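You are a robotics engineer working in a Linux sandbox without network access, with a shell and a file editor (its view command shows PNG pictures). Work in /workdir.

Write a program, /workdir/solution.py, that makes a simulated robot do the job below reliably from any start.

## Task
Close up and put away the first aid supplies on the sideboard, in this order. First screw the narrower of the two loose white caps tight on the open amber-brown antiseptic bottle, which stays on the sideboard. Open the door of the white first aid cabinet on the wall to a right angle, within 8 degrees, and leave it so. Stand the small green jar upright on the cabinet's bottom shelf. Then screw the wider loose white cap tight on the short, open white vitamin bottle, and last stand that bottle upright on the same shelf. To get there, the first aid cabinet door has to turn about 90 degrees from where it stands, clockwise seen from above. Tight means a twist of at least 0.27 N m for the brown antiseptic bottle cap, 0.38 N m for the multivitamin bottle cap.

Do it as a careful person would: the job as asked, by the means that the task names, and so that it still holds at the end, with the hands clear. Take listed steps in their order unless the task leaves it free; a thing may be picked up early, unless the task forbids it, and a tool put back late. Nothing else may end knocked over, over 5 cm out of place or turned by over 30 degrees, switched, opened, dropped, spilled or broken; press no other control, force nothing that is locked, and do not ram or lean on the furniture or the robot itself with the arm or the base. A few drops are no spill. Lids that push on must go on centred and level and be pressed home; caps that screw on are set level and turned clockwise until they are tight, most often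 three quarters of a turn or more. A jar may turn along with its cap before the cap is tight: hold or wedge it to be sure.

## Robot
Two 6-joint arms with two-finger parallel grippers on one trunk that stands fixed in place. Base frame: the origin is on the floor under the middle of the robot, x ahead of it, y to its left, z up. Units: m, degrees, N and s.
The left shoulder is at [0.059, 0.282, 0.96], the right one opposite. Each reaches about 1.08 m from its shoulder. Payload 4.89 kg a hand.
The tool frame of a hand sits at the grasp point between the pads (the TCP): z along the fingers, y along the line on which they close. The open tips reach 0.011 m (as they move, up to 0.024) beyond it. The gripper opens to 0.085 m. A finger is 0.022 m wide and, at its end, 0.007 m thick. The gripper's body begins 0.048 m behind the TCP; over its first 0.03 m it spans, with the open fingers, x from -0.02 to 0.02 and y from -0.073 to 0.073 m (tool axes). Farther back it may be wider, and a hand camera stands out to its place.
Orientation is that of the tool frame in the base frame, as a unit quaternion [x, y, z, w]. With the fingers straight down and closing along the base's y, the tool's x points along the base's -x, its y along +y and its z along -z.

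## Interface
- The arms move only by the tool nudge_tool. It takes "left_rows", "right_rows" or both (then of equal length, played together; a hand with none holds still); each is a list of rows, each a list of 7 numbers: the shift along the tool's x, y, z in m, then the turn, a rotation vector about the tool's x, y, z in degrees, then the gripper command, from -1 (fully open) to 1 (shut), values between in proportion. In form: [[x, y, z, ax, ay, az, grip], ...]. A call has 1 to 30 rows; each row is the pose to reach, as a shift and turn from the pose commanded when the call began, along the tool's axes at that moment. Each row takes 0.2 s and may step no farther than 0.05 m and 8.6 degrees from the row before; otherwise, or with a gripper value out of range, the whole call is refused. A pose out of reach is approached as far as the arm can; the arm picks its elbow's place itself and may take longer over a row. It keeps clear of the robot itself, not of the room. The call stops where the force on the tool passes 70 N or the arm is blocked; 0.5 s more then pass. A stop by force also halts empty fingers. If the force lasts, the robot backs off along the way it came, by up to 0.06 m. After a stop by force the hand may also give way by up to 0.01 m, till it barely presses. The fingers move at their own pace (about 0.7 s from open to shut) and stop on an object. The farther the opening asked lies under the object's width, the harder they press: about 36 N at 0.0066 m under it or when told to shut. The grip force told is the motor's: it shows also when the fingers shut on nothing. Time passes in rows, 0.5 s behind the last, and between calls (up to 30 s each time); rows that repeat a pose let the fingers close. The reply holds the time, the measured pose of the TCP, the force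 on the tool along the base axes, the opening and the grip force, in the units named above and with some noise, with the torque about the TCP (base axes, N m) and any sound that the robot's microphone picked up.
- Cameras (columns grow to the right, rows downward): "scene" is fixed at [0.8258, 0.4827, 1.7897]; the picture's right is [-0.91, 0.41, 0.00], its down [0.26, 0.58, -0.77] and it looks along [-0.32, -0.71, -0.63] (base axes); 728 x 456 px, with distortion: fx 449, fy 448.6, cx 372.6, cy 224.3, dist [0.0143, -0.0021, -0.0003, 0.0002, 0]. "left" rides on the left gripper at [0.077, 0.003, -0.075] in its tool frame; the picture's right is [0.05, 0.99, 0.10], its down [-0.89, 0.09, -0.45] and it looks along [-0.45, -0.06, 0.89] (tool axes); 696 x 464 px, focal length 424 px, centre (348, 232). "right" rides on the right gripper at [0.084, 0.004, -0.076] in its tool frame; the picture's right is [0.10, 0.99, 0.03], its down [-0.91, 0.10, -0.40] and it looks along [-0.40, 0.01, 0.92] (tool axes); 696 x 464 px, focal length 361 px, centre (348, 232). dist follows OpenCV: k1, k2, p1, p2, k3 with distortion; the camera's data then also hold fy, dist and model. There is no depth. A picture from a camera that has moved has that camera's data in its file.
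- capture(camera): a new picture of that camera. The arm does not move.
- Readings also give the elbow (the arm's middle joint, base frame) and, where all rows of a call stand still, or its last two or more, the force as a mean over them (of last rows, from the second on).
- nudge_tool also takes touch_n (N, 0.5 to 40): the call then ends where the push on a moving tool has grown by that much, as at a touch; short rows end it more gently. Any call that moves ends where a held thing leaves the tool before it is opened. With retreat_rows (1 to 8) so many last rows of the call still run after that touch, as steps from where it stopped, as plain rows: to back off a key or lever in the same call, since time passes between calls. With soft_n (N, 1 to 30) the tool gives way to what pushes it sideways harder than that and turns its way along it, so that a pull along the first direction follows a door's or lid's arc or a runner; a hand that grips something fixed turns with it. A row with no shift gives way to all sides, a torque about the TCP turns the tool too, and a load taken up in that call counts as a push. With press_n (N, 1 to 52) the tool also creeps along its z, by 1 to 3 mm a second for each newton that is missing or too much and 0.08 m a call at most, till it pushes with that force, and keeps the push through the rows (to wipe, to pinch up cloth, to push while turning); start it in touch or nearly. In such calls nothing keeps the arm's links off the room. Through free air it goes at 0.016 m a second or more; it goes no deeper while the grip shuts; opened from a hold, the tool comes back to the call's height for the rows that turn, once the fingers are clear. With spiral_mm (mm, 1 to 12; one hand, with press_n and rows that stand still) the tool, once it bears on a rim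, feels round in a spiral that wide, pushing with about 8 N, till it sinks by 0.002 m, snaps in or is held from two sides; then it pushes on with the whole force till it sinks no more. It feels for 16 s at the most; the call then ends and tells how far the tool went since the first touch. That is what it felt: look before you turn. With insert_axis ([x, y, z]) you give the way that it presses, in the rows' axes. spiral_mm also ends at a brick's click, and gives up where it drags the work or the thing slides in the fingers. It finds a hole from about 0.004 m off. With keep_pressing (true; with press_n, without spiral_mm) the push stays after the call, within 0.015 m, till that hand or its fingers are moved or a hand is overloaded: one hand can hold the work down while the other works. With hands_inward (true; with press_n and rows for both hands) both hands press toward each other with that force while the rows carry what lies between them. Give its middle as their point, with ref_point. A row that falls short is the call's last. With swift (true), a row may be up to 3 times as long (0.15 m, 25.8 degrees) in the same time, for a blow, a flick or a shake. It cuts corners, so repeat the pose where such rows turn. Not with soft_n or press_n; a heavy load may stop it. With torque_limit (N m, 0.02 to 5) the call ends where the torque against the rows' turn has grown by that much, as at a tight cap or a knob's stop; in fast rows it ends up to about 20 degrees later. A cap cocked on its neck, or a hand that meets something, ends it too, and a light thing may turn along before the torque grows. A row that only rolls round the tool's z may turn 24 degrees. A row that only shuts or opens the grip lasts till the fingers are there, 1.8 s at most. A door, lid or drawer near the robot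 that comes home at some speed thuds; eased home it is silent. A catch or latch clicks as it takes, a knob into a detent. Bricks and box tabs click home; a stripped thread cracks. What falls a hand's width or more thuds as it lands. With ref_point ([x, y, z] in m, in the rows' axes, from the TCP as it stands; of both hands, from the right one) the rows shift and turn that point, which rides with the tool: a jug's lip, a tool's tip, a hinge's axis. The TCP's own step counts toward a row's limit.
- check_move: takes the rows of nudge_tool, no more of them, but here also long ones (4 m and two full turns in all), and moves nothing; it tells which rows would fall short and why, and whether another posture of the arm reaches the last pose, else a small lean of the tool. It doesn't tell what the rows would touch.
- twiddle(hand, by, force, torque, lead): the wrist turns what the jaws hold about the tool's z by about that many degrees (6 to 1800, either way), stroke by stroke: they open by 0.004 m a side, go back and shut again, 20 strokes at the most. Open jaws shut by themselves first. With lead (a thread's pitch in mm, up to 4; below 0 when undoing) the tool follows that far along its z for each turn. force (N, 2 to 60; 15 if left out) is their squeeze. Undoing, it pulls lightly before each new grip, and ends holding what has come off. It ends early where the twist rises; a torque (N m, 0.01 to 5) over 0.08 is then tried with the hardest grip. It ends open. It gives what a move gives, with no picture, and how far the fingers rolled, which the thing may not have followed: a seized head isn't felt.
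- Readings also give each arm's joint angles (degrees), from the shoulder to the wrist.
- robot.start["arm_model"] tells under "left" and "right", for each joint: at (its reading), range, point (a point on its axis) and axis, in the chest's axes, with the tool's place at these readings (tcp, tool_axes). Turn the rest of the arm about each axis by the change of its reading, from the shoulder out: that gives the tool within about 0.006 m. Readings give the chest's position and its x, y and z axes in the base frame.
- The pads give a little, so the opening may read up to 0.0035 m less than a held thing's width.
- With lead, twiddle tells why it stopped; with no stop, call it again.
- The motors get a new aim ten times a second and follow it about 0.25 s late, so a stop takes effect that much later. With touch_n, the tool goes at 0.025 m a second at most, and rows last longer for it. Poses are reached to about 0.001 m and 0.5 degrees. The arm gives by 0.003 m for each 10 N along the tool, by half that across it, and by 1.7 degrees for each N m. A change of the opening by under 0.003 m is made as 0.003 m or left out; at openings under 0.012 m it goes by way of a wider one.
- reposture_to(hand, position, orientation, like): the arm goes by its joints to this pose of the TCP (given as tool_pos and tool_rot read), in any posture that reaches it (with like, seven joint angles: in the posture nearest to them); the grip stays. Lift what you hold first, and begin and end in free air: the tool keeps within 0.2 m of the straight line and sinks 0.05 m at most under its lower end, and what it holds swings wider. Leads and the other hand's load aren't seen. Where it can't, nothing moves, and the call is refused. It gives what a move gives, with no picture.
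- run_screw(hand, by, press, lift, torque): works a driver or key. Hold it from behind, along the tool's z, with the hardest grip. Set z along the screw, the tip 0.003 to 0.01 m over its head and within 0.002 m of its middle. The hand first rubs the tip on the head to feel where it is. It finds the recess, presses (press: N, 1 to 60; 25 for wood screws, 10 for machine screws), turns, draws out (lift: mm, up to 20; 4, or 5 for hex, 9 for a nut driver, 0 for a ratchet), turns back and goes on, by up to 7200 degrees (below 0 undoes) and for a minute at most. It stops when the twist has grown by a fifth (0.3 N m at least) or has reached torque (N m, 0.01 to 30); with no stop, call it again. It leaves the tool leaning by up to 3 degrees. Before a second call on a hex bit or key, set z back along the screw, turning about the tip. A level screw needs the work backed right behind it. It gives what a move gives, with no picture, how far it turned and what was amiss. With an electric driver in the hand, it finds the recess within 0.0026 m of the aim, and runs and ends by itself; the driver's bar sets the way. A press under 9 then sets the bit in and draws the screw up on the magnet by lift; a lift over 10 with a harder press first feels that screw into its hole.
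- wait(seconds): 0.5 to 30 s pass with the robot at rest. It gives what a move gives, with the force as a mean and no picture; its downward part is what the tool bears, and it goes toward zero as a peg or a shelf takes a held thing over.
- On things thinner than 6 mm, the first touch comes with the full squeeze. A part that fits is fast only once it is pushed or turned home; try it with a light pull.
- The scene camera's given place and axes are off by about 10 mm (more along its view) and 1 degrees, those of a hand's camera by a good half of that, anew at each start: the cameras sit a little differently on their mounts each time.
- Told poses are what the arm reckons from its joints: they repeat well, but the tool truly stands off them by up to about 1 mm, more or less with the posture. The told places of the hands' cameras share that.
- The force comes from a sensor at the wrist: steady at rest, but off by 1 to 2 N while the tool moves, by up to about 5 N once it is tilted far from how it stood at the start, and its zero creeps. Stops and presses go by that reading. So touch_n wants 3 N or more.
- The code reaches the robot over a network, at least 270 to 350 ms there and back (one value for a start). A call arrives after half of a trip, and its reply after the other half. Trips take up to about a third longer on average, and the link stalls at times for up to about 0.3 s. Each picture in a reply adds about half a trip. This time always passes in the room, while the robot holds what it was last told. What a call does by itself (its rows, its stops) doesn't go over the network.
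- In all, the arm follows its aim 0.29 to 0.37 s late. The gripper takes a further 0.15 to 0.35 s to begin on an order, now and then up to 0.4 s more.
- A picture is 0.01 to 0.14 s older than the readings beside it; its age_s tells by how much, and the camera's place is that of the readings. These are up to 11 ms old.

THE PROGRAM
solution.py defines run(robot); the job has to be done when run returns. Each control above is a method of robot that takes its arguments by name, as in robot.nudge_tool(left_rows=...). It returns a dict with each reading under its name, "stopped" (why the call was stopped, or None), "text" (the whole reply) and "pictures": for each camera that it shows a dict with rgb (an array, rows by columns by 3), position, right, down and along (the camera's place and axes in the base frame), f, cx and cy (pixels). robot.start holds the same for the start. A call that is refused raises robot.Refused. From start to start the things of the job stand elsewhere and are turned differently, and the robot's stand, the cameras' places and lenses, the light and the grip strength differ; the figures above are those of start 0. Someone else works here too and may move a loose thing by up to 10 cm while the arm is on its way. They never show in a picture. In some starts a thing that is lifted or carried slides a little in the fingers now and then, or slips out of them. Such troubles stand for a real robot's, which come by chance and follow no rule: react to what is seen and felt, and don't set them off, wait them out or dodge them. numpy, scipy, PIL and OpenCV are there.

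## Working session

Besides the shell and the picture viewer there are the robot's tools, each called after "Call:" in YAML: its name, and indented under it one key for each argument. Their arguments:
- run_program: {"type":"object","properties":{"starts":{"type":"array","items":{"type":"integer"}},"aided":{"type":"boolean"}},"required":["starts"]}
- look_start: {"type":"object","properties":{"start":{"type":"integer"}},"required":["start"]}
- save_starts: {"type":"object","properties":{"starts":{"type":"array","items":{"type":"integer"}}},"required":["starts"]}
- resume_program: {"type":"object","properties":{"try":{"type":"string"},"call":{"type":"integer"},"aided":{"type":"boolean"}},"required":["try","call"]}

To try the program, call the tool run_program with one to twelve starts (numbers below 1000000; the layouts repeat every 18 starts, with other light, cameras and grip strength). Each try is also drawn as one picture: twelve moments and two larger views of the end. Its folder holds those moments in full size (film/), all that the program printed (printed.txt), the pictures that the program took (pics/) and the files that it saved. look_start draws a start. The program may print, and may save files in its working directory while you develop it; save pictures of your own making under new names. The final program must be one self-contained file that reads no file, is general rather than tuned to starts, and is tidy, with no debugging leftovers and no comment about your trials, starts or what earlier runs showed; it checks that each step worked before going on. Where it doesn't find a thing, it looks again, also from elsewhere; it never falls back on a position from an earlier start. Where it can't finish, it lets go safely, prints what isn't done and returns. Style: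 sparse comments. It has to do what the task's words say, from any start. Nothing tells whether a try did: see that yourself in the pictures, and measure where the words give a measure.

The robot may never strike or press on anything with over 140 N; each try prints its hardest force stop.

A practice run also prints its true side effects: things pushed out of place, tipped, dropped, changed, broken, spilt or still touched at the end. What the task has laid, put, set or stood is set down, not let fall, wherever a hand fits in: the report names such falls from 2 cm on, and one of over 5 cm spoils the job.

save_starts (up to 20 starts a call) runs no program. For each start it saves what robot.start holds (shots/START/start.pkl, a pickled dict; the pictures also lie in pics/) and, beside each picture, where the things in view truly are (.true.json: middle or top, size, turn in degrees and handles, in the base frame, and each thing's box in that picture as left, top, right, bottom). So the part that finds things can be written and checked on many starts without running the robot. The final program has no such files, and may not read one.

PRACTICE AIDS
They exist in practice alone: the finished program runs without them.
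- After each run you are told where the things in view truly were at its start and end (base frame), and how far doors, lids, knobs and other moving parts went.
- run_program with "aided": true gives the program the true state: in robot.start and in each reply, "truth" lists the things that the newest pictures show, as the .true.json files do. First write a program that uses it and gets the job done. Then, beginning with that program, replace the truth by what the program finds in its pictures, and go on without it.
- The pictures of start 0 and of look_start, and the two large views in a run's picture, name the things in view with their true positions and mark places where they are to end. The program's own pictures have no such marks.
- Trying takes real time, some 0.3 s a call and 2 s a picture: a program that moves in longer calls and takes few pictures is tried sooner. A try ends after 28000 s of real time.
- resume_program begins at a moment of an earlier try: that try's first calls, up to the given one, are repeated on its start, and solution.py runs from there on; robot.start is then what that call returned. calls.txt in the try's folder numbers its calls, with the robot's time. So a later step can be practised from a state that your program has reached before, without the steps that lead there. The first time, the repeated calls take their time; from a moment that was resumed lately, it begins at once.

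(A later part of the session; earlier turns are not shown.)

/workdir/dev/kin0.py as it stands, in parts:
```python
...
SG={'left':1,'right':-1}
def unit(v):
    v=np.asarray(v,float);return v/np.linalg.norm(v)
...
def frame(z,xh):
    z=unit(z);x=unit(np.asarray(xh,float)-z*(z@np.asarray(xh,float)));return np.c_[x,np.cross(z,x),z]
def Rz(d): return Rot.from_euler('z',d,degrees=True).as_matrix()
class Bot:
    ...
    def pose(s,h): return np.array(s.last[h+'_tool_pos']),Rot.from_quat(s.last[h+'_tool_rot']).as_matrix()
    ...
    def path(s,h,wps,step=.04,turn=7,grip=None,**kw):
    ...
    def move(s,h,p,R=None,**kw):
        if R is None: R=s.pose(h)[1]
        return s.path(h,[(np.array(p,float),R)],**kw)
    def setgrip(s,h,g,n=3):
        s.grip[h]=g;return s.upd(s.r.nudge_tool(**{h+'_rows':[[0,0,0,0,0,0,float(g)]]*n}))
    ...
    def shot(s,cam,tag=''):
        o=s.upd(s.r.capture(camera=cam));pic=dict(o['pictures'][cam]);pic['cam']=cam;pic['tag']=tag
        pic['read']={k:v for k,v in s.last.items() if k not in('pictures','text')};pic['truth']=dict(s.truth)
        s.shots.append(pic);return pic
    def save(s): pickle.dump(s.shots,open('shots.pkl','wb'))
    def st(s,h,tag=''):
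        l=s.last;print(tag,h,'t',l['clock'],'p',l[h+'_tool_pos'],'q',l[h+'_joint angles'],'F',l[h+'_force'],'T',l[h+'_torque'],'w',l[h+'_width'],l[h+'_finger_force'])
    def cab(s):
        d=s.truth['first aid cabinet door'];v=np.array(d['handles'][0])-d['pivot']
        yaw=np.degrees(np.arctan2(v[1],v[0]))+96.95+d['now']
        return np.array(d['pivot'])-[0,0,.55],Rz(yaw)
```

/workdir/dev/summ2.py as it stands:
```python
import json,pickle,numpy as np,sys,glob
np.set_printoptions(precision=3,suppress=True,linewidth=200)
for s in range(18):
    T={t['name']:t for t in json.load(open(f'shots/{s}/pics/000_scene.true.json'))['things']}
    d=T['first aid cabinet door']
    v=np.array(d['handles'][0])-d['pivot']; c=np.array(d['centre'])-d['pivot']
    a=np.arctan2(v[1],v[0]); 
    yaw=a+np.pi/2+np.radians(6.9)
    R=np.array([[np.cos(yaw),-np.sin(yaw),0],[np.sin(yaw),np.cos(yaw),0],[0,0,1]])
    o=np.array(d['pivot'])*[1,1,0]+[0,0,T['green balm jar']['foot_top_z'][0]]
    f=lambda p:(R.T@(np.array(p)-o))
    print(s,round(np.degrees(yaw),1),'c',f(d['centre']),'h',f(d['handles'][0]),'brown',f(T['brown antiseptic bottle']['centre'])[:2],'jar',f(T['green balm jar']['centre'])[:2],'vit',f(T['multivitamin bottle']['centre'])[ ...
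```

Call:
run_program:
  starts: [8]
  aided: true

```text
start 8: the program ran to its end; ended at 54 s after 34 calls; force stops 0; side effects: none; picture: runs/003_start8/film.png
truly, at the start (base frame, m): brown antiseptic bottle middle [0.893, 0.163, 0.871], turned -145.0 degrees; first aid cabinet door middle [0.894, 0.023, 1.355], turned to 0.0 degrees (shut 0.0, open 105.0); green balm jar middle [0.741, 0.135, 0.83], turned 85.0 degrees; multivitamin bottle middle [0.649, -0.147, 0.853], turned 165.0 degrees
truly, at the end (base frame, m): brown antiseptic bottle middle [0.893, 0.163, 0.871], turned -145.0 degrees; first aid cabinet door middle [0.894, 0.023, 1.355], turned to 0.0 degrees (shut 0.0, open 105.0); green balm jar middle [0.741, 0.135, 0.83], turned 85.0 degrees; multivitamin bottle middle [0.649, -0.147, 0.853], turned 165.0 degrees; white tablet middle [0.651, -0.158, 0.811], turned -21.0 degrees; white tablet middle [0.649, -0.147, 0.811], turned -21.0 degrees; white tablet middle [0.64, -0.154, 0.811], turned -21.0 degrees; white tablet middle [0.638, -0.143, 0.811], turned -21.0 degrees; multivitamin bottle cap middle [0.746, -0.083, 0.814], turned 141.0 degrees
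truly, parts that move: first aid cabinet door turns from 0 (shut) to 105 (open) degrees: 0 at the start, 0 to 0 on the way, 0 at the end
l_rot', 'left_force', 'left_torque', 'left_width', 'left_finger_force', 'left_joint angles', 'left_elbow', 'right_tool_pos', 'right_tool_rot', 'right_force', 'right_torque', 'right_width', 'right_finger_force', 'right_joint angles', 'right_elbow', "right joints allow a turn about the tool's z of", 'chest position', 'chest axes', 'truth', 'pictures']) 1.89577317237854
taken dict_keys(['stopped', 'text', 'taken', 'truth', 'pictures']) 4.798148155212402
[ 22.6883 -11.4517 118.4645  42.3049 -72.4319   8.1172]
clock: 9.2
left_tool_pos: [0.4799, 0.0199, 1.2697]
left_tool_rot: [0.507, -0.196, 0.784, 0.299]
left_force: [2.8, -0.4, -4.1]
left_torque: [-0.27, -0.63, -0.26]
left_width: 0.085
left_finger_force: 0.0
left_joint angles: [22.6, -11.4, 0.0, 118.5, 42.5, -72.3, 7.9]
left_elbow: [-0.0209, 0.4459, 1.377]
right_tool_pos: [0.5, -0.2801, 1.2503]
right_tool_rot: [0.0, 1.0, 0.0, -0.001]
right_force: [-0.2, -0.4, 0.5]
right_torque: [0.05, -0.03, 0.0]
right_width: 0.085
right_finger_force: 0.1
right_joint angles: [0.7, -4.7, 0.0, 78.6, 73.8, 90.0, 0.8]
right_elbow: [0.025, -0.4131, 1.384]
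chest position: [-0.0, 0.0001, 0.9599]
chest axes: [[1.0, 0.0, 0.0001], [0.0, 1.0, 0.0], [-0.0001, 0.0, 1.0]] 8.606534719467163
 right t 13.5 p [0.6798, -0.1702, 1.2503] q [10.3, 26.9, 0.0, 40.1, 67.3, 89.8, 52.4] F [-0.8, -0.5, -0.4] T [0.06, -0.12, 0.0] w 0.085 0.1
 right t 16.1 p [0.6798, -0.1702, 1.2502] q [10.3, 26.9, 0.0, 40.1, 67.3, 89.8, 52.4] F [-0.8, -0.6, -0.4] T [0.09, -0.12, 0.01] w 0.0429 0.0
 right t 19.2 p [0.6798, -0.1702, 1.2502] q [10.3, 26.9, 0.0, 40.1, 67.3, 89.8, 52.4] F [-0.8, -0.5, -0.2] T [0.08, -0.11, 0.0] w 0.0 64.7
 right t 26.5 p [0.6802, -0.1698, 1.2502] q [10.4, 27.3, 0.0, 39.4, 66.7, 90.0, 7.4] F [0.1, -0.6, 0.4] T [0.1, 0.01, 0.0] w 0.085 0.0
 right t 30.7 p [0.6802, -0.1698, 1.2502] q [10.4, 27.3, 0.0, 39.4, 66.7, 89.9, -37.5] F [-0.1, -0.4, 0.1] T [0.06, -0.02, 0.0] w 0.085 0.0
 right t 35.0 p [0.6801, -0.1701, 1.2498] q [10.4, 27.1, 0.0, 39.9, 67.1, 90.2, -82.5] F [-0.5, -0.5, -0.1] T [0.07, -0.08, 0.0] w 0.085 0.0
 right t 39.3 p [0.6802, -0.1701, 1.2499] q [10.5, 27.4, 0.0, 39.3, 66.5, 90.2, -127.8] F [-0.3, 0.3, 0.6] T [-0.04, -0.04, 0.0] w 0.085 0.1
 right t 49.6 p [0.6796, -0.1701, 1.2503] q [10.4, 27.0, 0.0, 39.9, 67.2, 90.0, 97.6] F [-0.2, -0.5, 0.1] T [0.07, -0.04, -0.01] w 0.085 0.1
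 right t 53.9 p [0.6797, -0.1701, 1.2498] q [10.5, 27.1, 0.0, 39.9, 67.1, 90.1, 142.1] F [0.2, 0.0, 0.3] T [-0.01, 0.02, 0.0] w 0.085 0.0
56.534117460250854
```

```bash
cd /workdir; ls runs/003_start8 runs/003_start8/*/; head -c 3500 runs/003_start8/printed.txt; cat runs/003_start8/calls.txt | cut -c1-200 | head -20
cat > dev/mont.py <<'E'
import sys,pickle,numpy as np
from PIL import Image, ImageDraw
def mont(ims,out,cols=2,labels=None,scale=1):
    ims=[Image.fromarray(i) if isinstance(i,np.ndarray) else Image.open(i).convert('RGB') for i in ims]
    if scale!=1: ims=[i.resize((int(i.width*scale),int(i.height*scale)),Image.LANCZOS) for i in ims]
    w=max(i.width for i in ims);h=max(i.height for i in ims)
    W=Image.new('RGB',(w*cols,h*((len(ims)+cols-1)//cols)))
    for k,i in enumerate(ims):
        ImageDraw.Draw(i).text((4,4),str(labels[k] if labels else k),fill=(255,255,0));W.paste(i,((k%cols)*w,(k//cols)*h))
    W.save(out)
if __name__=='__main__':
    mont(sys.argv[4:],sys.argv[1],int(sys.argv[2]),[a.split('/')[-1] for a in sys.argv[4:]],float(sys.argv[3]))
E
python3 dev/mont.py view/a.png 3 0.75 $(ls runs/003_start8/pics/*.png | grep -v /000_)
```

```text
runs/003_start8:
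calls.txt
film
film.png
pics
printed.txt
shots.pkl
solution.py

runs/003_start8/film/:
00_0s.png
01_9s.png
02_10s.png
03_10s.png
04_16s.png
05_23s.png
06_29s.png
07_35s.png
08_43s.png
09_43s.png
10_50s.png
11_54s.png

runs/003_start8/pics/:
000_left.json
000_left.png
000_right.json
000_right.png
000_scene.json
000_scene.png
003_left.json
003_left.png
006_scene.json
006_scene.png
009_left.json
009_left.png
012_left.json
012_left.png
013_right.json
013_right.png
015_left.json
015_left.png
016_right.json
016_right.png
021_left.json
021_left.png
025_left.json
025_left.png
029_left.json
029_left.png
032_left.json
032_left.png
038_left.json
038_left.png
041_left.json
041_left.png
[{'name': 'brown antiseptic bottle', 'centre': [0.893, 0.163, 0.871], 'size': [0.05, 0.05, 0.132], 'yaw': -145.0, 'tilt': 0, 'foot_top_z': [0.805, 0.937]}, {'name': 'first aid cabinet door', 'centre': [0.894, 0.023, 1.355], 'handles': [[0.866, -0.111, 1.309]], 'moves': 'turns', 'axis': [0.0, 0.0, -1.0], 'pivot': [0.881, 0.202, 1.355], 'now': 0.0, 'shut_open': [0.0, 105.0]}, {'name': 'green balm jar', 'centre': [0.741, 0.135, 0.83], 'size': [0.043, 0.043, 0.05], 'yaw': 85.0, 'tilt': 0, 'foot_top_z': [0.805, 0.855]}, {'name': 'multivitamin bottle', 'centre': [0.649, -0.147, 0.853], 'size': [0.052, 0.052, 0.096], 'yaw': 165.0, 'tilt': 0, 'foot_top_z': [0.805, 0.901]}]
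clock: 2.2
left_tool_pos: [0.3633, 0.1355, 1.4193]
left_tool_rot: [0.0, 1.0, 0.0, 0.0]
left_force: [0.5, -0.3, 0.4]
left_torque: [0.02, 0.09, 0.0]
left_width: 0.085
left_finger_force: 0.0
left_joint angles: [24.4, 2.2, 0.0, 42.9, 45.1, 90.0, 24.4]
left_elbow: [0.0719, 0.4069, 1.3853]
right_tool_pos: [0.4999, -0.2802, 1.2501]
right_tool_rot: [0.0, 1.0, 0.001, -0.002]
right_force: [-0.3, 0.2, 0.1]
right_torque: [-0.03, -0.05, 0.01]
right_width: 0.085
right_finger_force: 0.0
right_joint angles: [0.7, -4.6, 0.0, 78.5, 73.6, 89.9, 0.7]
right_elbow: [0.026, -0.4132, 1.384]
right joints allow a turn about the tool's z of: [170.0, -170.0]
chest position: [0.0001, 0.0001, 0.9599]
chest axes: [[1.0, 0.0, 0.0001], [0.0, 1.0, -0.0001], [-0.0001, 0.0001, 1.0]]
dict_keys(['stopped', 'text', 'clock', 'left_tool_pos', 'left_tool_rot', 'left_force', 'left_torque', 'left_width', 'left_finger_force', 'left_joint angles', 'left_elbow', 'right_tool_pos', 'right_tool_rot', 'right_force', 'right_torque', 'right_width', 'right_finger_force', 'right_joint angles', 'right_elbow', "right joints allow a turn about the tool's z of", 'chest position', 'chest axes', 'truth', 'pictures']) 1.89577317237854
taken dict_keys(['stopped', 'text', 'taken', 'truth', 'pictures']) 4.798148155212402
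[ 22.6883 -11.4517 118.4645  42.3049 -72.4319   8.1172]
clock: 9.2
left_tool_pos: [0.4799, 0.0199, 1.2697]
left_tool_rot: [0.507, -0.196, 0.784, 0.299]
left_force: [2.8, -0.4, -4.1]
left_torque: [-0.27, -0.63, -0.26]
left_width: 0.085
left_finger_force: 0.0
left_joint angles: [22.6, -11.4, 0.0, 118.5, 42.5, -72.3, 7.9]
left_elbow: [-0.0209, 0.4459, 1.377]
right_tool_pos: [0.5, -0.2801, 1.2503]
right_tool_rot: [0.0, 1.0, 0.0, -0.001]
right_force: [-0.2, -0.4, 0.5]
right_torque: [0.05, -0.03, 0.0]
right_width: 0.085
right_finger_force: 0.1
right_joint angles: [0.7, -4.7, 0.0, 78.6, 73.8, 90.0, 0.8]
right_elbow: [0.025, -0.4131, 1.384]
chest position: [-0.0, 0.0001, 0.9599]
chest axes: [[1.0, 0.0, 0.0001], [0.0, 1.0, 0.0], [-0.0001, 0.0, 1.0]] 8.606534719467163
 right t 13.5 p [0.6798, -0.1702, 1.2503] q [10.3, 26.9, 0.0, 40.1, 67.3, 89.8, 52.4] F [-0.8, -0.5, -0.4] T [0.06, -0.12, 0.0] w 0.085 0.1
 right t 16.1 p [0.6798, -0.1702, 1.2502] q [10.3, 26.9, 0.0, 40.1, 67.3, 89.8, 52.4] F [-0.8, -0.6, -0.4] T [0.09, -0.12, 0.01] w 0.0429 0.0
 right t 19.2 p [0.6798, -0.1702, 1.2502] q [10.3, 26.9, 0.0, 40.1, 67.3, 89.8, 52.4] F [-0.8, -0.5, -0.2] T [0.08, -0.11, 0.0] w 0.0 64.7
 right t 26.5 p [0.6802, -0.1698, 1.2502] q [10.4, 27.3, 0.0, 39.4, 66.7, 90.0, 7.4] F [0.1, -0.6, 0.4] T [0.1, 0.01, 0.0] w 0.085 0.0
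 right t 30.7 p [0.6802, -0.1698, 1.2502] q [10.4, 27.3, 0.0, 39.4, 66.7, 89.9, -37.5] F [-0.1, -0.4, 0.1] T [0.06, -0.02, 0.0] w 0.085 0.0
 right t 35.0 p [0.6801, -0.1701, 1.2498] q [10.4, 27.1, 0.0, 39.9, 67.1, 90.2, -821 2.2 s nudge_tool
2 4.5 s nudge_tool
3 4.8 s capture
4 9.2 s reposture_to
5 9.5 s capture
6 12.0 s nudge_tool
7 13.5 s nudge_tool
8 13.8 s capture
9 16.1 s nudge_tool
10 16.4 s capture
11 16.8 s capture
12 19.2 s nudge_tool
13 19.5 s capture
14 20.0 s capture
15 22.6 s nudge_tool
16 24.9 s nudge_tool
17 26.5 s nudge_tool
18 26.8 s capture
19 29.2 s nudge_tool
20 30.7 s nudge_tool
```

View /workdir/view/a.png

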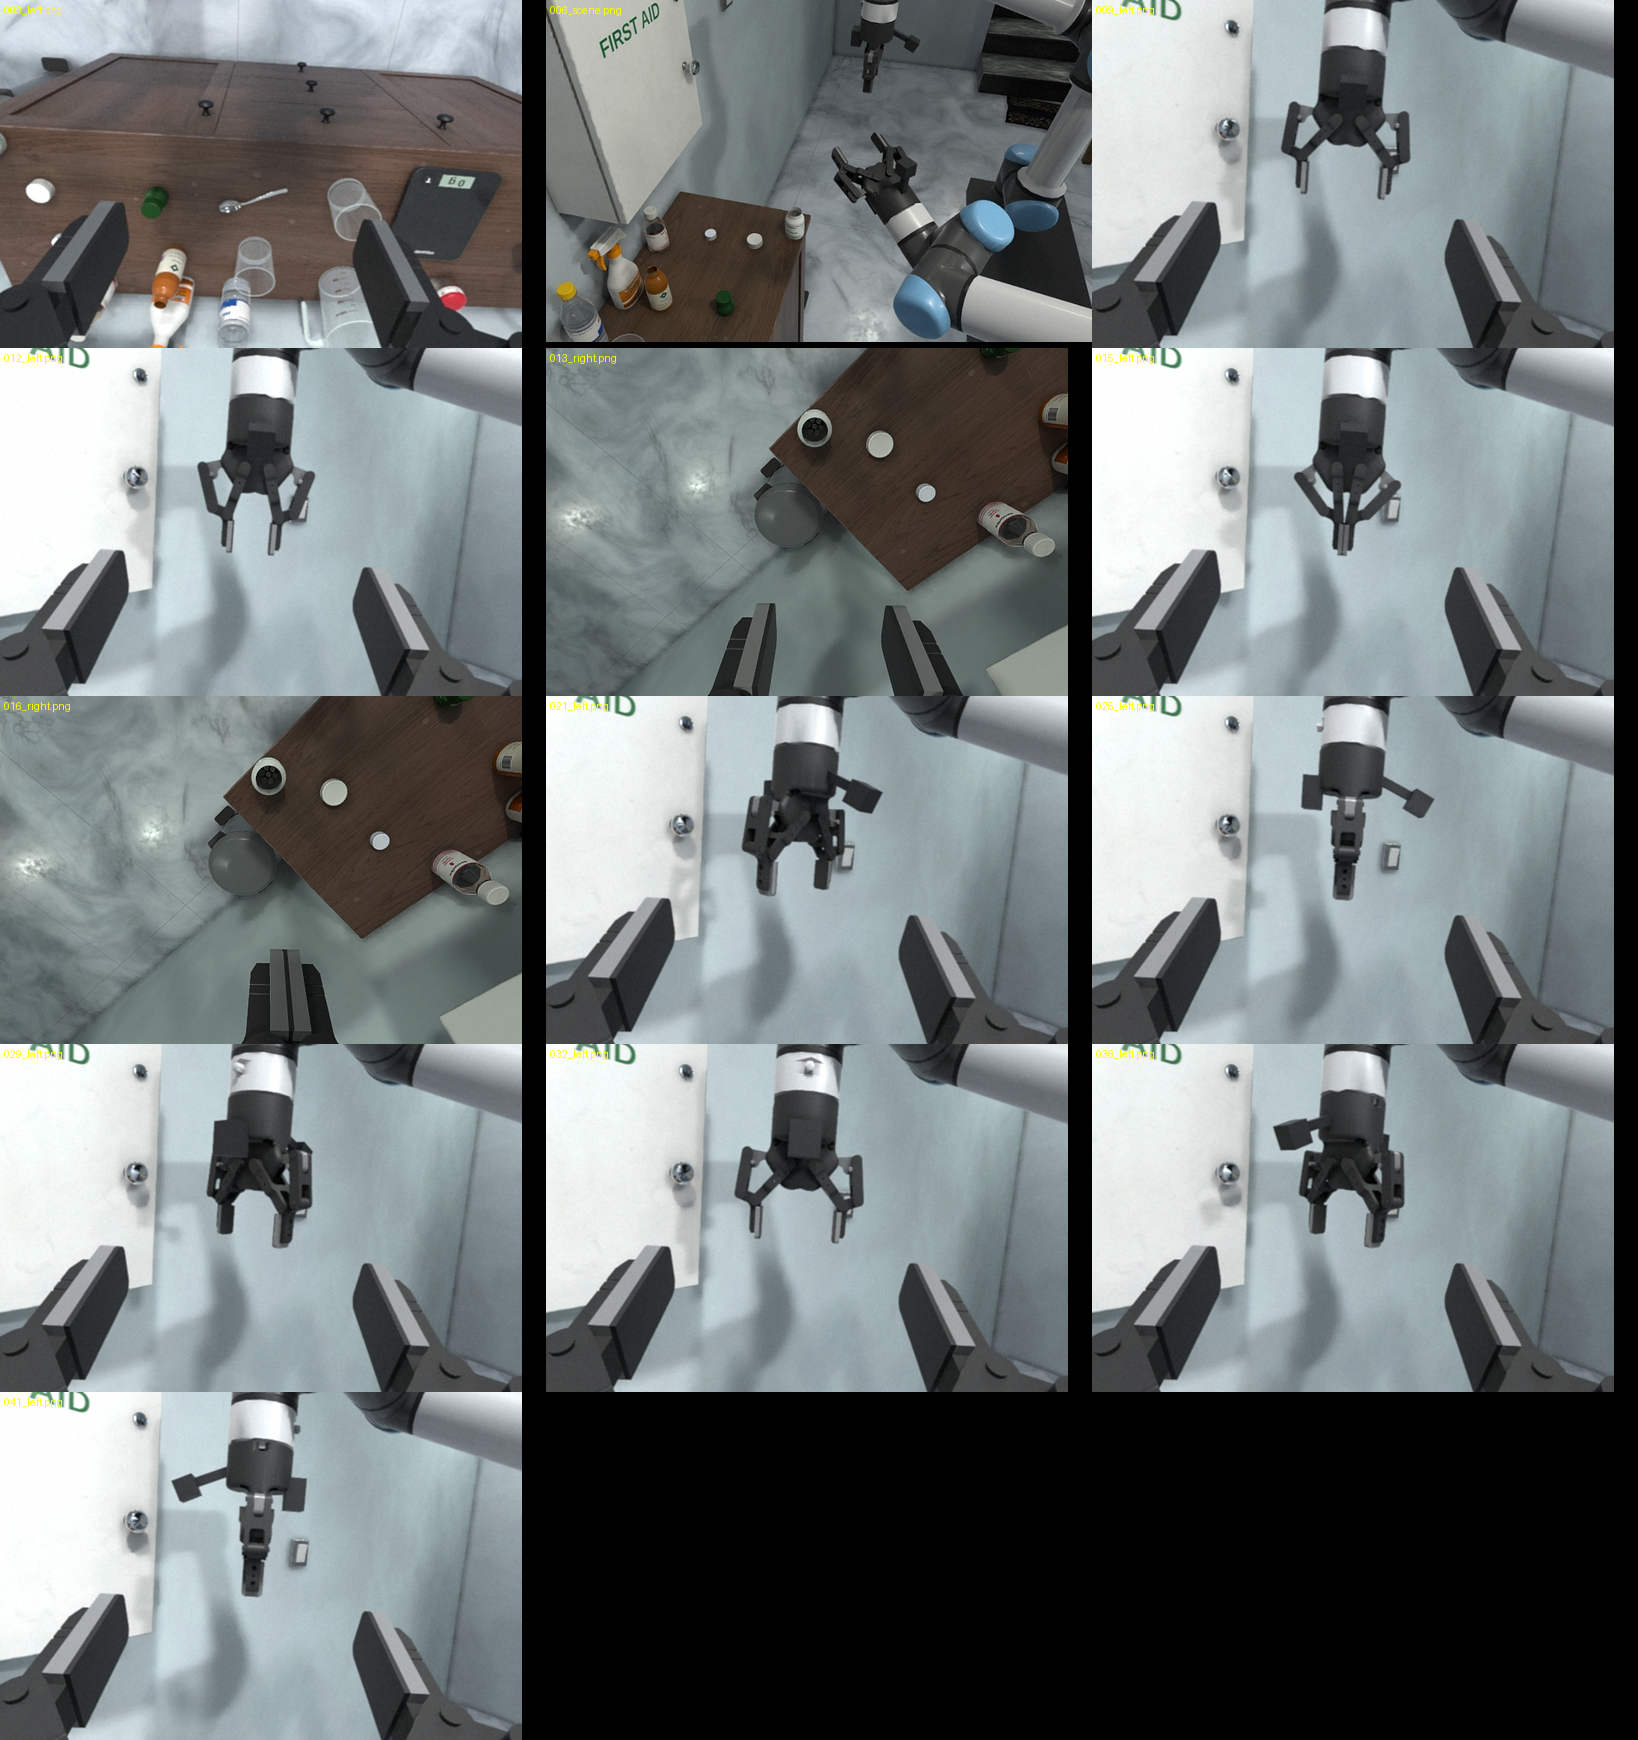

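View /workdir/runs/003_start8/film.png

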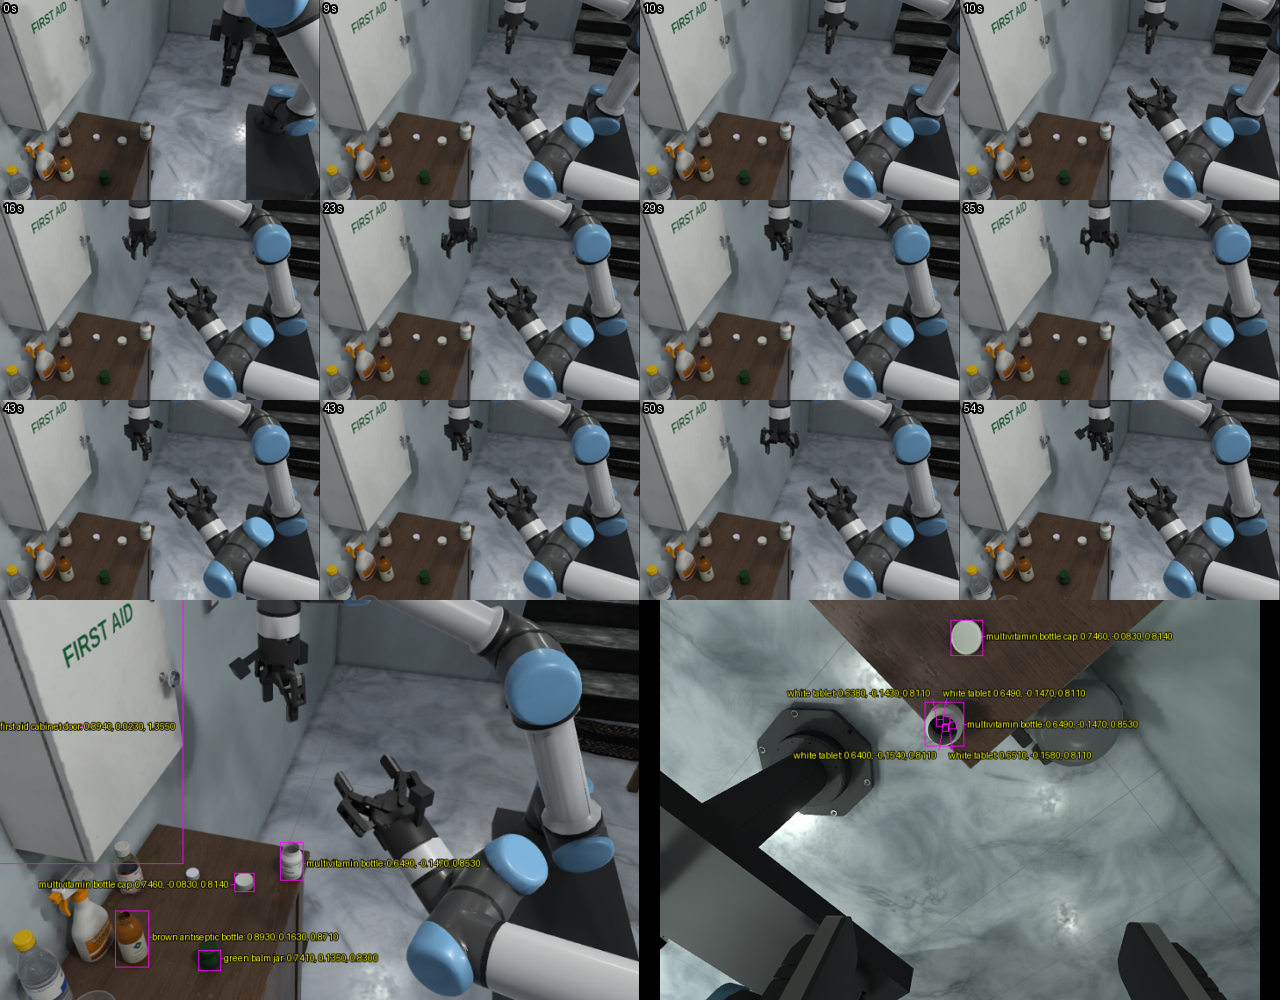

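```bash
cd /workdir; cat > dev/vis0.py <<'E'
exec(open('/workdir/dev/kin0.py').read())
import sys; sys.path.insert(0,'/workdir/dev')
from mont import mont
def proj(c,P):
    d=np.asarray(P)-c['position'];x=d@c['right'];y=d@c['down'];z=d@c['along']
    return np.stack([c['cx']+c['f']*x/z,c['cy']+c.get('fy',c['f'])*y/z],-1)
def rect(c,o,u,v,ur,vr,res,grid=.02,gain=1):
    U,V=np.meshgrid(np.arange(ur[0],ur[1],res),np.arange(vr[0],vr[1],res))
    px=proj(c,o+U[...,None]*u+V[...,None]*v).astype(np.float32)-.5
    im=cv2.remap(c['rgb'],px[...,0],px[...,1],cv2.INTER_CUBIC)
    im=(255*(im/255.)**(1/gain)).astype(np.uint8)
    ov=im.copy()
    for k in np.arange(np.ceil(ur[0]/grid),ur[1]/grid):
        x=int(round((k*grid-ur[0])/res));cv2.line(ov,(x,0),(x,9999),(255,0,0),1)
    for k in np.arange(np.ceil(vr[0]/grid),vr[1]/grid):
        y=int(round((k*grid-vr[0])/res));cv2.line(ov,(0,y),(9999,y),(255,0,0),1)
    im=cv2.addWeighted(im,.75,ov,.25,0)
    for k in np.arange(np.ceil(ur[0]/grid),ur[1]/grid):
        x=int(round((k*grid-ur[0])/res));cv2.putText(im,str(round(k*grid*100)),(x+1,10),0,.35,(255,255,0))
    for k in np.arange(np.ceil(vr[0]/grid),vr[1]/grid):
        y=int(round((k*grid-vr[0])/res));cv2.putText(im,str(round(k*grid*100)),(0,y-1),0,.35,(255,255,0))
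    return im
E
cat > dev/t2.py <<'E'
exec(open('/workdir/dev/vis0.py').read())
S=pickle.load(open('runs/003_start8/shots.pkl','rb'))
print(S[-1]['truth'].keys());print([ (v) for k,v in S[-1]['truth'].items() if 'cap' in k])
ims=[]
for i,ax in ((1,1),(2,1),(4,1),(7,0)):
    c=S[i];p=np.array(c['read']['right_tool_pos']);R=Rot.from_quat(c['read']['right_tool_rot']).as_matrix()
    ims.append(rect(c,p,R[:,ax],R[:,2],(-.09,.12),(-.2,.04),.0005,gain=1.5))
mont(ims,'view/a.png',4)
c=S[3];p=np.array(c['read']['right_tool_pos']);R=Rot.from_quat(c['read']['right_tool_rot']).as_matrix();print(R.T@(c['position']-p))
E
python3 dev/t2.py
```

```text
dict_keys(['brown antiseptic bottle', 'first aid cabinet door', 'green balm jar', 'multivitamin bottle', 'multivitamin bottle cap', 'white tablet'])
[{'name': 'multivitamin bottle cap', 'centre': [0.746, -0.083, 0.814], 'size': [0.044, 0.044, 0.018], 'yaw': 141.0, 'tilt': 0, 'foot_top_z': [0.805, 0.823]}]
[ 0.0857 -0.0036 -0.0799]
```

View /workdir/view/a.png

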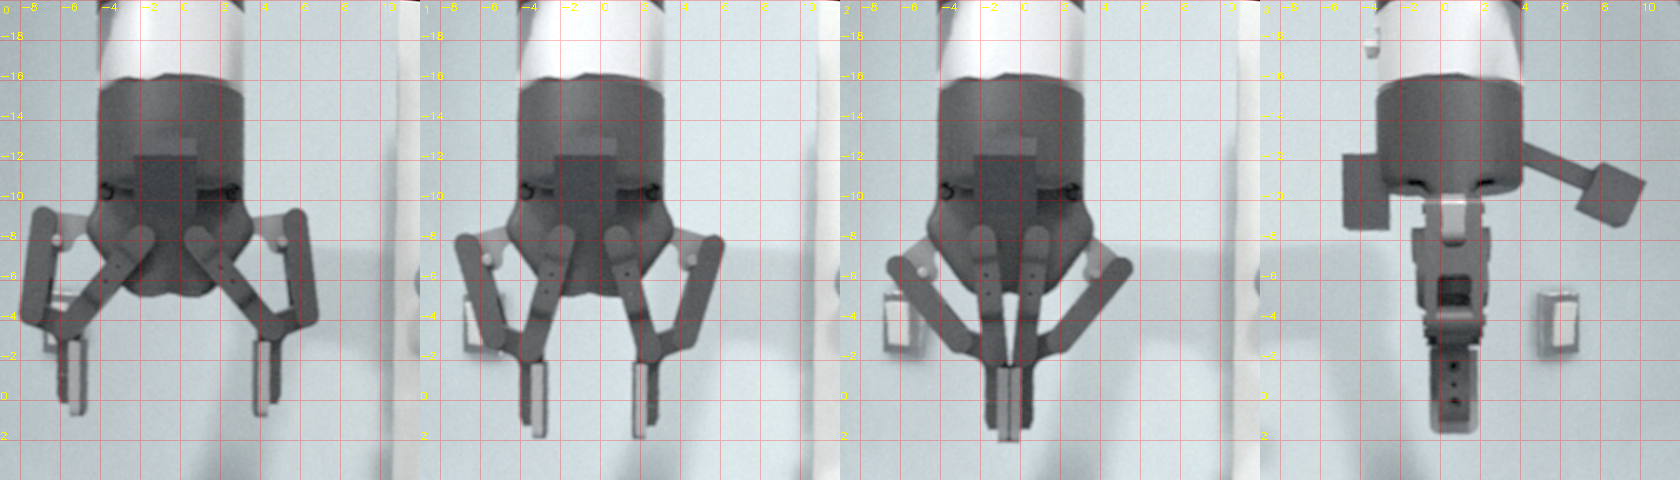

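Call:
save_starts:
  starts: [18,19,24,26,28,44]

```text
shots/18: start.pkl, pics/000_scene.true.json, pics/000_right.true.json, pics/000_left.true.json
shots/19: start.pkl, pics/000_scene.true.json, pics/000_right.true.json, pics/000_left.true.json
shots/24: start.pkl, pics/000_scene.true.json, pics/000_right.true.json, pics/000_left.true.json
shots/26: start.pkl, pics/000_scene.true.json, pics/000_right.true.json, pics/000_left.true.json
shots/28: start.pkl, pics/000_scene.true.json, pics/000_right.true.json, pics/000_left.true.json
shots/44: start.pkl, pics/000_scene.true.json, pics/000_right.true.json, pics/000_left.true.json
```

```bash
cd /workdir; sed -i 's/for s in range(18):/for s in map(int,sys.argv[1:]):/' dev/summ2.py; python3 dev/summ2.py 0 18 1 19 6 24 8 26 44 10 28
cat >> dev/kin0.py <<'E'
def mount(robot,h):
    d=robot.start;c=d['pictures'][h];R=Rot.from_quat(d[h+'_tool_rot']).as_matrix()
    return R.T@(c['position']-np.array(d[h+'_tool_pos'])),R.T@np.c_[c['right'],c['down'],c['along']]
def lookpose(m,eye,at,up):
    z=unit(at-eye);d=-unit(up-z*(z@up));Rc=np.c_[np.cross(d,z),d,z];R=Rot.from_matrix(Rc@m[1].T).as_matrix()
    return eye-R@m[0],R
E
cat > dev/e2.py <<'E'
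def run(robot):
    b=Bot(robot);O,C=b.cab();W=lambda *v:O+C@np.array(v,float);V=lambda *v:C@np.array(v,float)
    M={h:mount(robot,h) for h in SG}
    try:
        D=frame([0,0,-1],[-1,0,0])
        b.move('left',[.35,.45,1.25],D)
        h='right'
        for eye,at,up in [((-.42,-.3,.40),(-.1,-.2,0),(-1,0,0)),((-.3,-.42,.36),(-.1,-.22,0),(0,-1,0)),((-.25,-.15,.36),(-.12,-.2,0),(-1,0,0)),((-.28,.1,.38),(-.1,-.1,0),(0,1,0)),((-.45,-.2,.4),(0,-.18,.5),(0,0,-1)),((-.4,-.45,.42),(0,-.18,.5),(0,-1,0))]:
            b.move(h,*lookpose(M[h],W(*eye),W(*at),V(*up)));b.setgrip(h,-1,1);b.st(h);b.shot(h)
        k=W(-.038,-.3115,.5045)
        R=frame(V(1,0,0),V(0,-1,0))
        b.move(h,k-R[:,2]*.1,R);b.setgrip(h,-.3,1);b.shot(h);b.st(h)
        o=b.move(h,k-R[:,2]*.008,R,touch_n=6);b.st(h);print(o['stopped'])
        b.setgrip(h,1);b.st(h);b.shot(h)
        a0=0
        for a1 in (1,2,4,10,30,60,90):
            wp=[]
            for a in np.linspace(a0,a1,int((a1-a0)/2)+4)[1:]:
                Ra=Rz(-a*.2)@R;wp.append((O+Rz(-a)@(k-O)-Ra[:,2]*.008,Ra))
            o=b.path(h,wp);b.st(h,a1);a0=a1;print({k:v for k,v in o.items() if k[:4] not in('left','righ','ches','text','trut','pict')})
        b.setgrip(h,-.3);b.shot('scene');print(b.truth['first aid cabinet door'])
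        p,R=b.pose(h);b.move(h,p-R[:,2]*.11,R);b.st(h)
        b.move(h,p-R[:,2]*.11+V(0,-.25,0),Rz(18)@R);b.st(h);b.shot(h)
        for eye,at,up in [((-.4,-.3,.48),(0,-.18,.48),(0,-1,0)),((-.3,-.45,.45),(0,-.18,.42),(0,-1,0)),((-.25,-.25,.42),(0,-.18,.40),(0,-1,-1))]:
            b.move(h,*lookpose(M[h],W(*eye),W(*at),V(*up)));b.setgrip(h,-1,1);b.st(h);b.shot(h)
        print(b.truth)
    finally: b.save()
E
cat dev/kin0.py dev/e2.py > solution.py
```

```text
0 -36.0 c [-0.   -0.18  0.55] h [-0.038 -0.312  0.504] brown [-0.029 -0.079] jar [-0.153 -0.016] vit [-0.223 -0.305] L [-1.091  0.254  0.16 ] R [-0.597 -0.426]
18 -36.0 c [ 0.   -0.18  0.55] h [-0.038 -0.312  0.504] brown [-0.029 -0.079] jar [-0.153 -0.016] vit [-0.223 -0.305] L [-1.091  0.254  0.16 ] R [-0.597 -0.426]
1 -0.6 c [-0.    -0.18   0.549] h [-0.038 -0.311  0.504] brown [-0.    -0.281] jar [-0.162 -0.025] vit [-0.23  -0.088] L [-0.819  0.238  0.154] R [-0.81  -0.602]
19 -0.6 c [-0.    -0.18   0.549] h [-0.038 -0.311  0.504] brown [-0.    -0.281] jar [-0.162 -0.025] vit [-0.23  -0.088] L [-0.819  0.238  0.154] R [-0.81  -0.602]
6 42.3 c [-0.   -0.18  0.55] h [-0.038 -0.312  0.504] brown [ 0.025 -0.237] jar [-0.133 -0.06 ] vit [-0.238 -0.202] L [-0.526  0.135  0.153] R [-1.091 -0.486]
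24 42.3 c [-0.   -0.18  0.55] h [-0.038 -0.312  0.504] brown [ 0.025 -0.237] jar [-0.133 -0.06 ] vit [-0.238 -0.202] L [-0.526  0.135  0.153] R [-1.091 -0.486]
8 4.2 c [-0.    -0.179  0.55 ] h [-0.038 -0.311  0.504] brown [ 0.009 -0.04 ] jar [-0.144 -0.057] vit [-0.257 -0.331] L [-0.803  0.277  0.155] R [-0.864 -0.561]
26 4.2 c [-0.    -0.179  0.55 ] h [-0.038 -0.311  0.504] brown [ 0.009 -0.04 ] jar [-0.144 -0.057] vit [-0.257 -0.331] L [-0.803  0.277  0.155] R [-0.864 -0.561]
44 4.2 c [-0.    -0.179  0.55 ] h [-0.038 -0.311  0.504] brown [ 0.009 -0.04 ] jar [-0.144 -0.057] vit [-0.257 -0.331] L [-0.803  0.277  0.155] R [-0.864 -0.561]
10 47.6 c [ 0.    -0.18   0.549] h [-0.038 -0.312  0.504] brown [-0.009 -0.113] jar [-0.159 -0.017] vit [-0.187 -0.179] L [-0.53   0.108  0.152] R [-1.151 -0.458]
28 47.6 c [ 0.    -0.18   0.549] h [-0.038 -0.312  0.504] brown [-0.009 -0.113] jar [-0.159 -0.017] vit [-0.187 -0.179] L [-0.53   0.108  0.152] R [-1.151 -0.458]
```

Call:
run_program:
  starts: [3]
  aided: true

```text
start 3: the program ran to its end; ended at 87 s after 46 calls; force stops 0; side effects: none; picture: runs/005_start3/film.png
truly, at the start (base frame, m): brown antiseptic bottle middle [0.84, 0.097, 0.871], turned -32.0 degrees; first aid cabinet door middle [0.851, 0.089, 1.355], turned to 0.0 degrees (shut 0.0, open 105.0); green balm jar middle [0.666, 0.225, 0.83], turned 99.0 degrees; multivitamin bottle middle [0.624, 0.066, 0.853], turned 93.0 degrees
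truly, at the end (base frame, m): brown antiseptic bottle middle [0.84, 0.097, 0.871], turned -32.0 degrees; first aid cabinet door middle [0.664, 0.179, 1.355], turned to 70.3 degrees (shut 0.0, open 105.0); green balm jar middle [0.666, 0.225, 0.83], turned 99.0 degrees; bottom first aid cabinet shelf top [0.924, 0.099, 1.137], turned -83.0 degrees; multivitamin bottle middle [0.624, 0.066, 0.853], turned 93.0 degrees; vitamin D bottle middle [0.924, 0.099, 1.335], turned -85.0 degrees; body butter jar middle [0.937, -0.009, 1.311], turned -86.0 degrees; lid middle [0.937, -0.009, 1.335], turned -86.0 degrees; vitamin D bottle cap middle [0.924, 0.099, 1.377], turned -85.0 degrees; box of plasters middle [0.911, 0.206, 1.19], turned -82.0 degrees; vitamin D bottle middle [0.911, 0.206, 1.335], turned -82.0 degrees; vitamin D bottle cap middle [0.911, 0.206, 1.377], turned -82.0 degrees; cold relief box middle [0.933, 0.017, 1.467], turned -85.0 degrees; paracetamol box middle [0.914, 0.18, 1.467], turned -83.0 degrees; lid middle [0.914, 0.122, 0.935], turned -132.0 degrees; multivitamin bottle cap middle [0.672, 0.0, 0.814], turned 83.0 degrees
truly, parts that move: first aid cabinet door turns from 0 (shut) to 105 (open) degrees: 0 at the start, 0 to 85.8 on the way, 70.3 at the end; surface cleaner bottle trigger turns from 0 (shut) to 20 (open) degrees: -0 at the start, -0 to -0 on the way, -0 at the end
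033, 0.033, 0.02], 'yaw': -132.0, 'tilt': 0, 'foot_top_z': [0.925, 0.945]}, 'medicine bottle': {'name': 'medicine bottle', 'centre': [0.914, 0.122, 0.873], 'size': [0.054, 0.054, 0.136], 'yaw': -132.0, 'tilt': 0, 'foot_top_z': [0.805, 0.941]}, 'surface cleaner bottle trigger': {'name': 'surface cleaner bottle trigger', 'centre': [0.92, 0.305, 0.985], 'handles': [[0.925, 0.31, 0.98]], 'moves': 'turns', 'axis': [-0.76, 0.65, 0.0], 'pivot': [0.917, 0.302, 1.008], 'now': -0.0, 'shut_open': [0.0, 20.0]}, 'surface cleaner bottle': {'name': 'surface cleaner bottle', 'centre': [0.9, 0.282, 0.918], 'size': [0.099, 0.052, 0.225], 'yaw': -131.0, 'tilt': 0, 'foot_top_z': [0.805, 1.03]}, 'teaspoon': {'name': 'teaspoon', 'centre': [0.599, 0.338, 0.812], 'size': [0.14, 0.029, 0.014], 'yaw': -70.0, 'tilt': 0, 'foot_top_z': [0.805, 0.819], 'handles': [[0.592, 0.356, 0.812]]}, 'tumbler': {'name': 'tumbler', 'centre': [0.669, 0.486, 0.851], 'size': [0.08, 0.078, 0.092], 'yaw': -133.0, 'tilt': 0, 'foot_top_z': [0.805, 0.897]}, 'white tablet': {'name': 'white tablet', 'centre': [0.624, 0.054, 0.811], 'size': [0.01, 0.01, 0.004], 'yaw': -93.0, 'tilt': 0, 'foot_top_z': [0.809, 0.814]}, 'water bottle': {'name': 'water bottle', 'centre': [0.886, 0.423, 0.912], 'size': [0.064, 0.064, 0.213], 'yaw': -32.0, 'tilt': 0, 'foot_top_z': [0.805, 1.018]}, 'bottom first aid cabinet shelf': {'name': 'bottom first aid cabinet shelf', 'top': [0.924, 0.099, 1.137], 'size': [0.328, 0.1], 'yaw': -83.0}, 'vitamin D bottle': {'name': 'vitamin D bottle', 'centre': [0.911, 0.206, 1.335], 'size': [0.052, 0.052, 0.096], 'yaw': -82.0, 'tilt': 0, 'foot_top_z': [1.287, 1.383]}, 'vitamin D bottle cap': {'name': 'vitamin D bottle cap', 'centre': [0.911, 0.206, 1.377], 'size': [0.044, 0.044, 0.018], 'yaw': -82.0, 'tilt': 0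, 'foot_top_z': [1.368, 1.386]}, 'box of plasters': {'name': 'box of plasters', 'centre': [0.911, 0.206, 1.19], 'size': [0.072, 0.026, 0.105], 'yaw': -82.0, 'tilt': 0, 'foot_top_z': [1.137, 1.242]}, 'paracetamol box': {'name': 'paracetamol box', 'centre': [0.914, 0.18, 1.467], 'size': [0.105, 0.022, 0.062], 'yaw': -83.0, 'tilt': 0, 'foot_top_z': [1.436, 1.498]}, 'body butter jar': {'name': 'body butter jar', 'centre': [0.937, -0.009, 1.311], 'size': [0.064, 0.064, 0.049], 'yaw': -86.0, 'tilt': 0, 'foot_top_z': [1.287, 1.336]}, 'cold relief box': {'name': 'cold relief box', 'centre': [0.933, 0.017, 1.467], 'size': [0.105, 0.022, 0.062], 'yaw': -85.0, 'tilt': 0, 'foot_top_z': [1.436, 1.498]}}
```

```bash
cd /workdir; cut -c1-260 runs/005_start3/printed.txt; python3 dev/mont.py view/a.png 3 0.75 $(ls runs/005_start3/pics/*right.png | grep -v /000_)
```

```text
 right t 6.7 p [0.5371, -0.0693, 1.1421] q [18.6, 4.4, 0.0, 89.2, 103.7, 78.9, 14.4] F [-0.3, 0.8, -0.3] T [-0.1, -0.05, -0.01] w 0.0852 0.0
 right t 12.2 p [0.6226, -0.1205, 1.0965] q [19.3, 7.3, 0.0, 101.3, 137.8, 98.7, -78.5] F [-0.3, 0.8, -1.2] T [-0.13, -0.12, -0.08] w 0.0852 0.1
 right t 18.1 p [0.6599, 0.0748, 1.0788] q [31.0, 59.1, 0.0, 7.2, 53.8, 94.6, 25.7] F [-1.0, -0.6, 0.5] T [0.09, -0.12, 0.01] w 0.0852 0.1
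 right t 23.6 p [0.5739, 0.2579, 1.1116] q [46.9, 39.7, 0.0, 49.4, 111.3, 100.9, 127.3] F [0.7, 0.3, -1.6] T [-0.03, -0.01, -0.01] w 0.0852 0.0
 right t 29.3 p [0.5028, 0.0154, 1.2545] q [43.9, 4.2, 0.0, 108.4, 182.0, 121.7, 13.6] F [-1.4, 0.9, -3.9] T [0.06, -0.6, -0.19] w 0.0852 0.1
 right t 34.9 p [0.555, -0.1522, 1.2394] q [15.7, 9.5, 0.0, 128.1, 240.0, 92.5, -88.3] F [-3.1, 0.7, -4.9] T [0.22, -0.59, -0.25] w 0.0852 0.0
 right t 39.4 p [0.7364, -0.0634, 1.3091] q [21.6, 22.0, 0.0, 89.7, 201.6, 102.4, -89.8] F [-3.3, 0.3, -4.9] T [0.12, -0.71, -0.18] w 0.0552 0.0
 right t 44.6 p [0.8269, -0.0478, 1.3104] q [19.9, 33.1, 0.0, 72.5, 195.6, 100.6, -89.8] F [-2.5, 0.3, -4.9] T [0.12, -0.71, -0.16] w 0.0552 0.0
None
 right t 47.0 p [0.8272, -0.0478, 1.3088] q [19.9, 33.2, 0.0, 72.6, 195.8, 100.6, -89.9] F [-5.3, -0.3, -4.5] T [-0.12, -0.84, -0.01] w 0.0332 96.6
1 right t 49.1 p [0.8247, -0.048, 1.3087] q [20.0, 32.9, 0.0, 73.1, 196.0, 100.8, -90.1] F [4.0, 2.1, -7.1] T [0.2, -3.47, -0.11] w 0.0332 97.6
{'stopped': None, 'clock': 49.1}
2 right t 50.7 p [0.8166, -0.0482, 1.3087] q [20.4, 31.9, 0.0, 74.5, 196.3, 101.6, -90.1] F [5.7, 3.7, -11.8] T [0.49, -2.49, -0.42] w 0.0332 97.0
{'stopped': None, 'clock': 50.7}
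4 right t 52.5 p [0.8042, -0.0479, 1.3087] q [20.9, 30.7, 0.0, 76.6, 197.3, 102.4, -90.1] F [3.3, 3.1, -4.5] T [-0.17, 2.01, -0.43] w 0.0332 97.0
{'stopped': None, 'clock': 52.5}
10 right t 54.7 p [0.772, -0.045, 1.3088] q [23.5, 28.0, 0.0, 80.7, 198.5, 107.7, -89.9] F [1.8, 2.2, -10.8] T [0.21, -0.96, -1.17] w 0.0332 96.6
{'stopped': None, 'clock': 54.7}
30 right t 58.4 p [0.6688, -0.0136, 1.3087] q [32.4, 21.4, 0.0, 90.5, 201.9, 118.7, -90.0] F [4.8, 6.1, -12.8] T [-0.02, -0.81, -1.11] w 0.0332 96.8
{'stopped': None, 'clock': 58.4}
60 right t 63.0 p [0.5481, 0.0952, 1.3088] q [51.7, 27.4, 0.0, 81.7, 199.1, 144.7, -90.0] F [9.8, 3.5, -15.1] T [0.57, 1.21, -0.93] w 0.0332 96.2
{'stopped': None, 'clock': 63.0}
90 right t 67.2 p [0.4991, 0.2297, 1.3087] q [62.9, 46.2, 0.0, 50.2, 186.1, 160.5, -89.8] F [11.1, -0.3, -24.7] T [0.66, 0.32, -0.65] w 0.0332 97.4
{'stopped': None, 'clock': 67.2}
{'name': 'first aid cabinet door', 'centre': [0.647, 0.224, 1.355], 'handles': [[0.51, 0.23, 1.309]], 'moves': 'turns', 'axis': [0.0, 0.0, -1.0], 'pivot': [0.822, 0.267, 1.355], 'now': 85.7, 'shut_open': [0.0, 105.0]}
 right t 71.9 p [0.5023, 0.2303, 1.3102] q [62.8, 46.4, 0.0, 49.3, 182.9, 161.0, -85.9] F [5.0, 11.9, 16.3] T [0.72, 0.61, -1.05] w 0.0548 0.0
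 right t 74.3 p [0.4352, -0.0026, 1.3165] q [49.7, 1.5, 0.0, 113.0, 202.8, 128.2, -89.0] F [-1.8, 0.9, -4.1] T [0.14, -0.59, -0.24] w 0.0548 0.2
 right t 78.3 p [0.5565, -0.0249, 1.286] q [42.1, 16.7, 0.0, 101.6, 209.8, 135.8, -87.9] F [-3.1, 0.2, -3.7] T [-0.04, -0.53, -0.06] w 0.0848 0.0
 right t 81.9 p [0.6408, -0.1286, 1.2511] q [10.6, 6.7, 0.0, 116.0, 208.1, 79.2, -86.9] F [-1.9, 1.2, -4.9] T [0.26, -0.7, -0.29] w 0.0848 0.1
 right t 86.4 p [0.7024, 0.0393, 1.2376] q [34.5, 24.6, 0.0, 79.9, 166.6, 119.4, -32.1] F [-1.1, 0.3, -3.3] T [-0.02, -0.51, -0.08] w 0.0848 0.0
{'brown antiseptic bottle': {'name': 'brown antiseptic bottle', 'centre': [0.84, 0.097, 0.871], 'size': [0.05, 0.05, 0.132], 'yaw': -32.0, 'tilt': 0, 'foot_top_z': [0.805, 0.937]}, 'first aid cabinet door': {'name': 'first aid cabinet door', 'centre': [0.664, 
```

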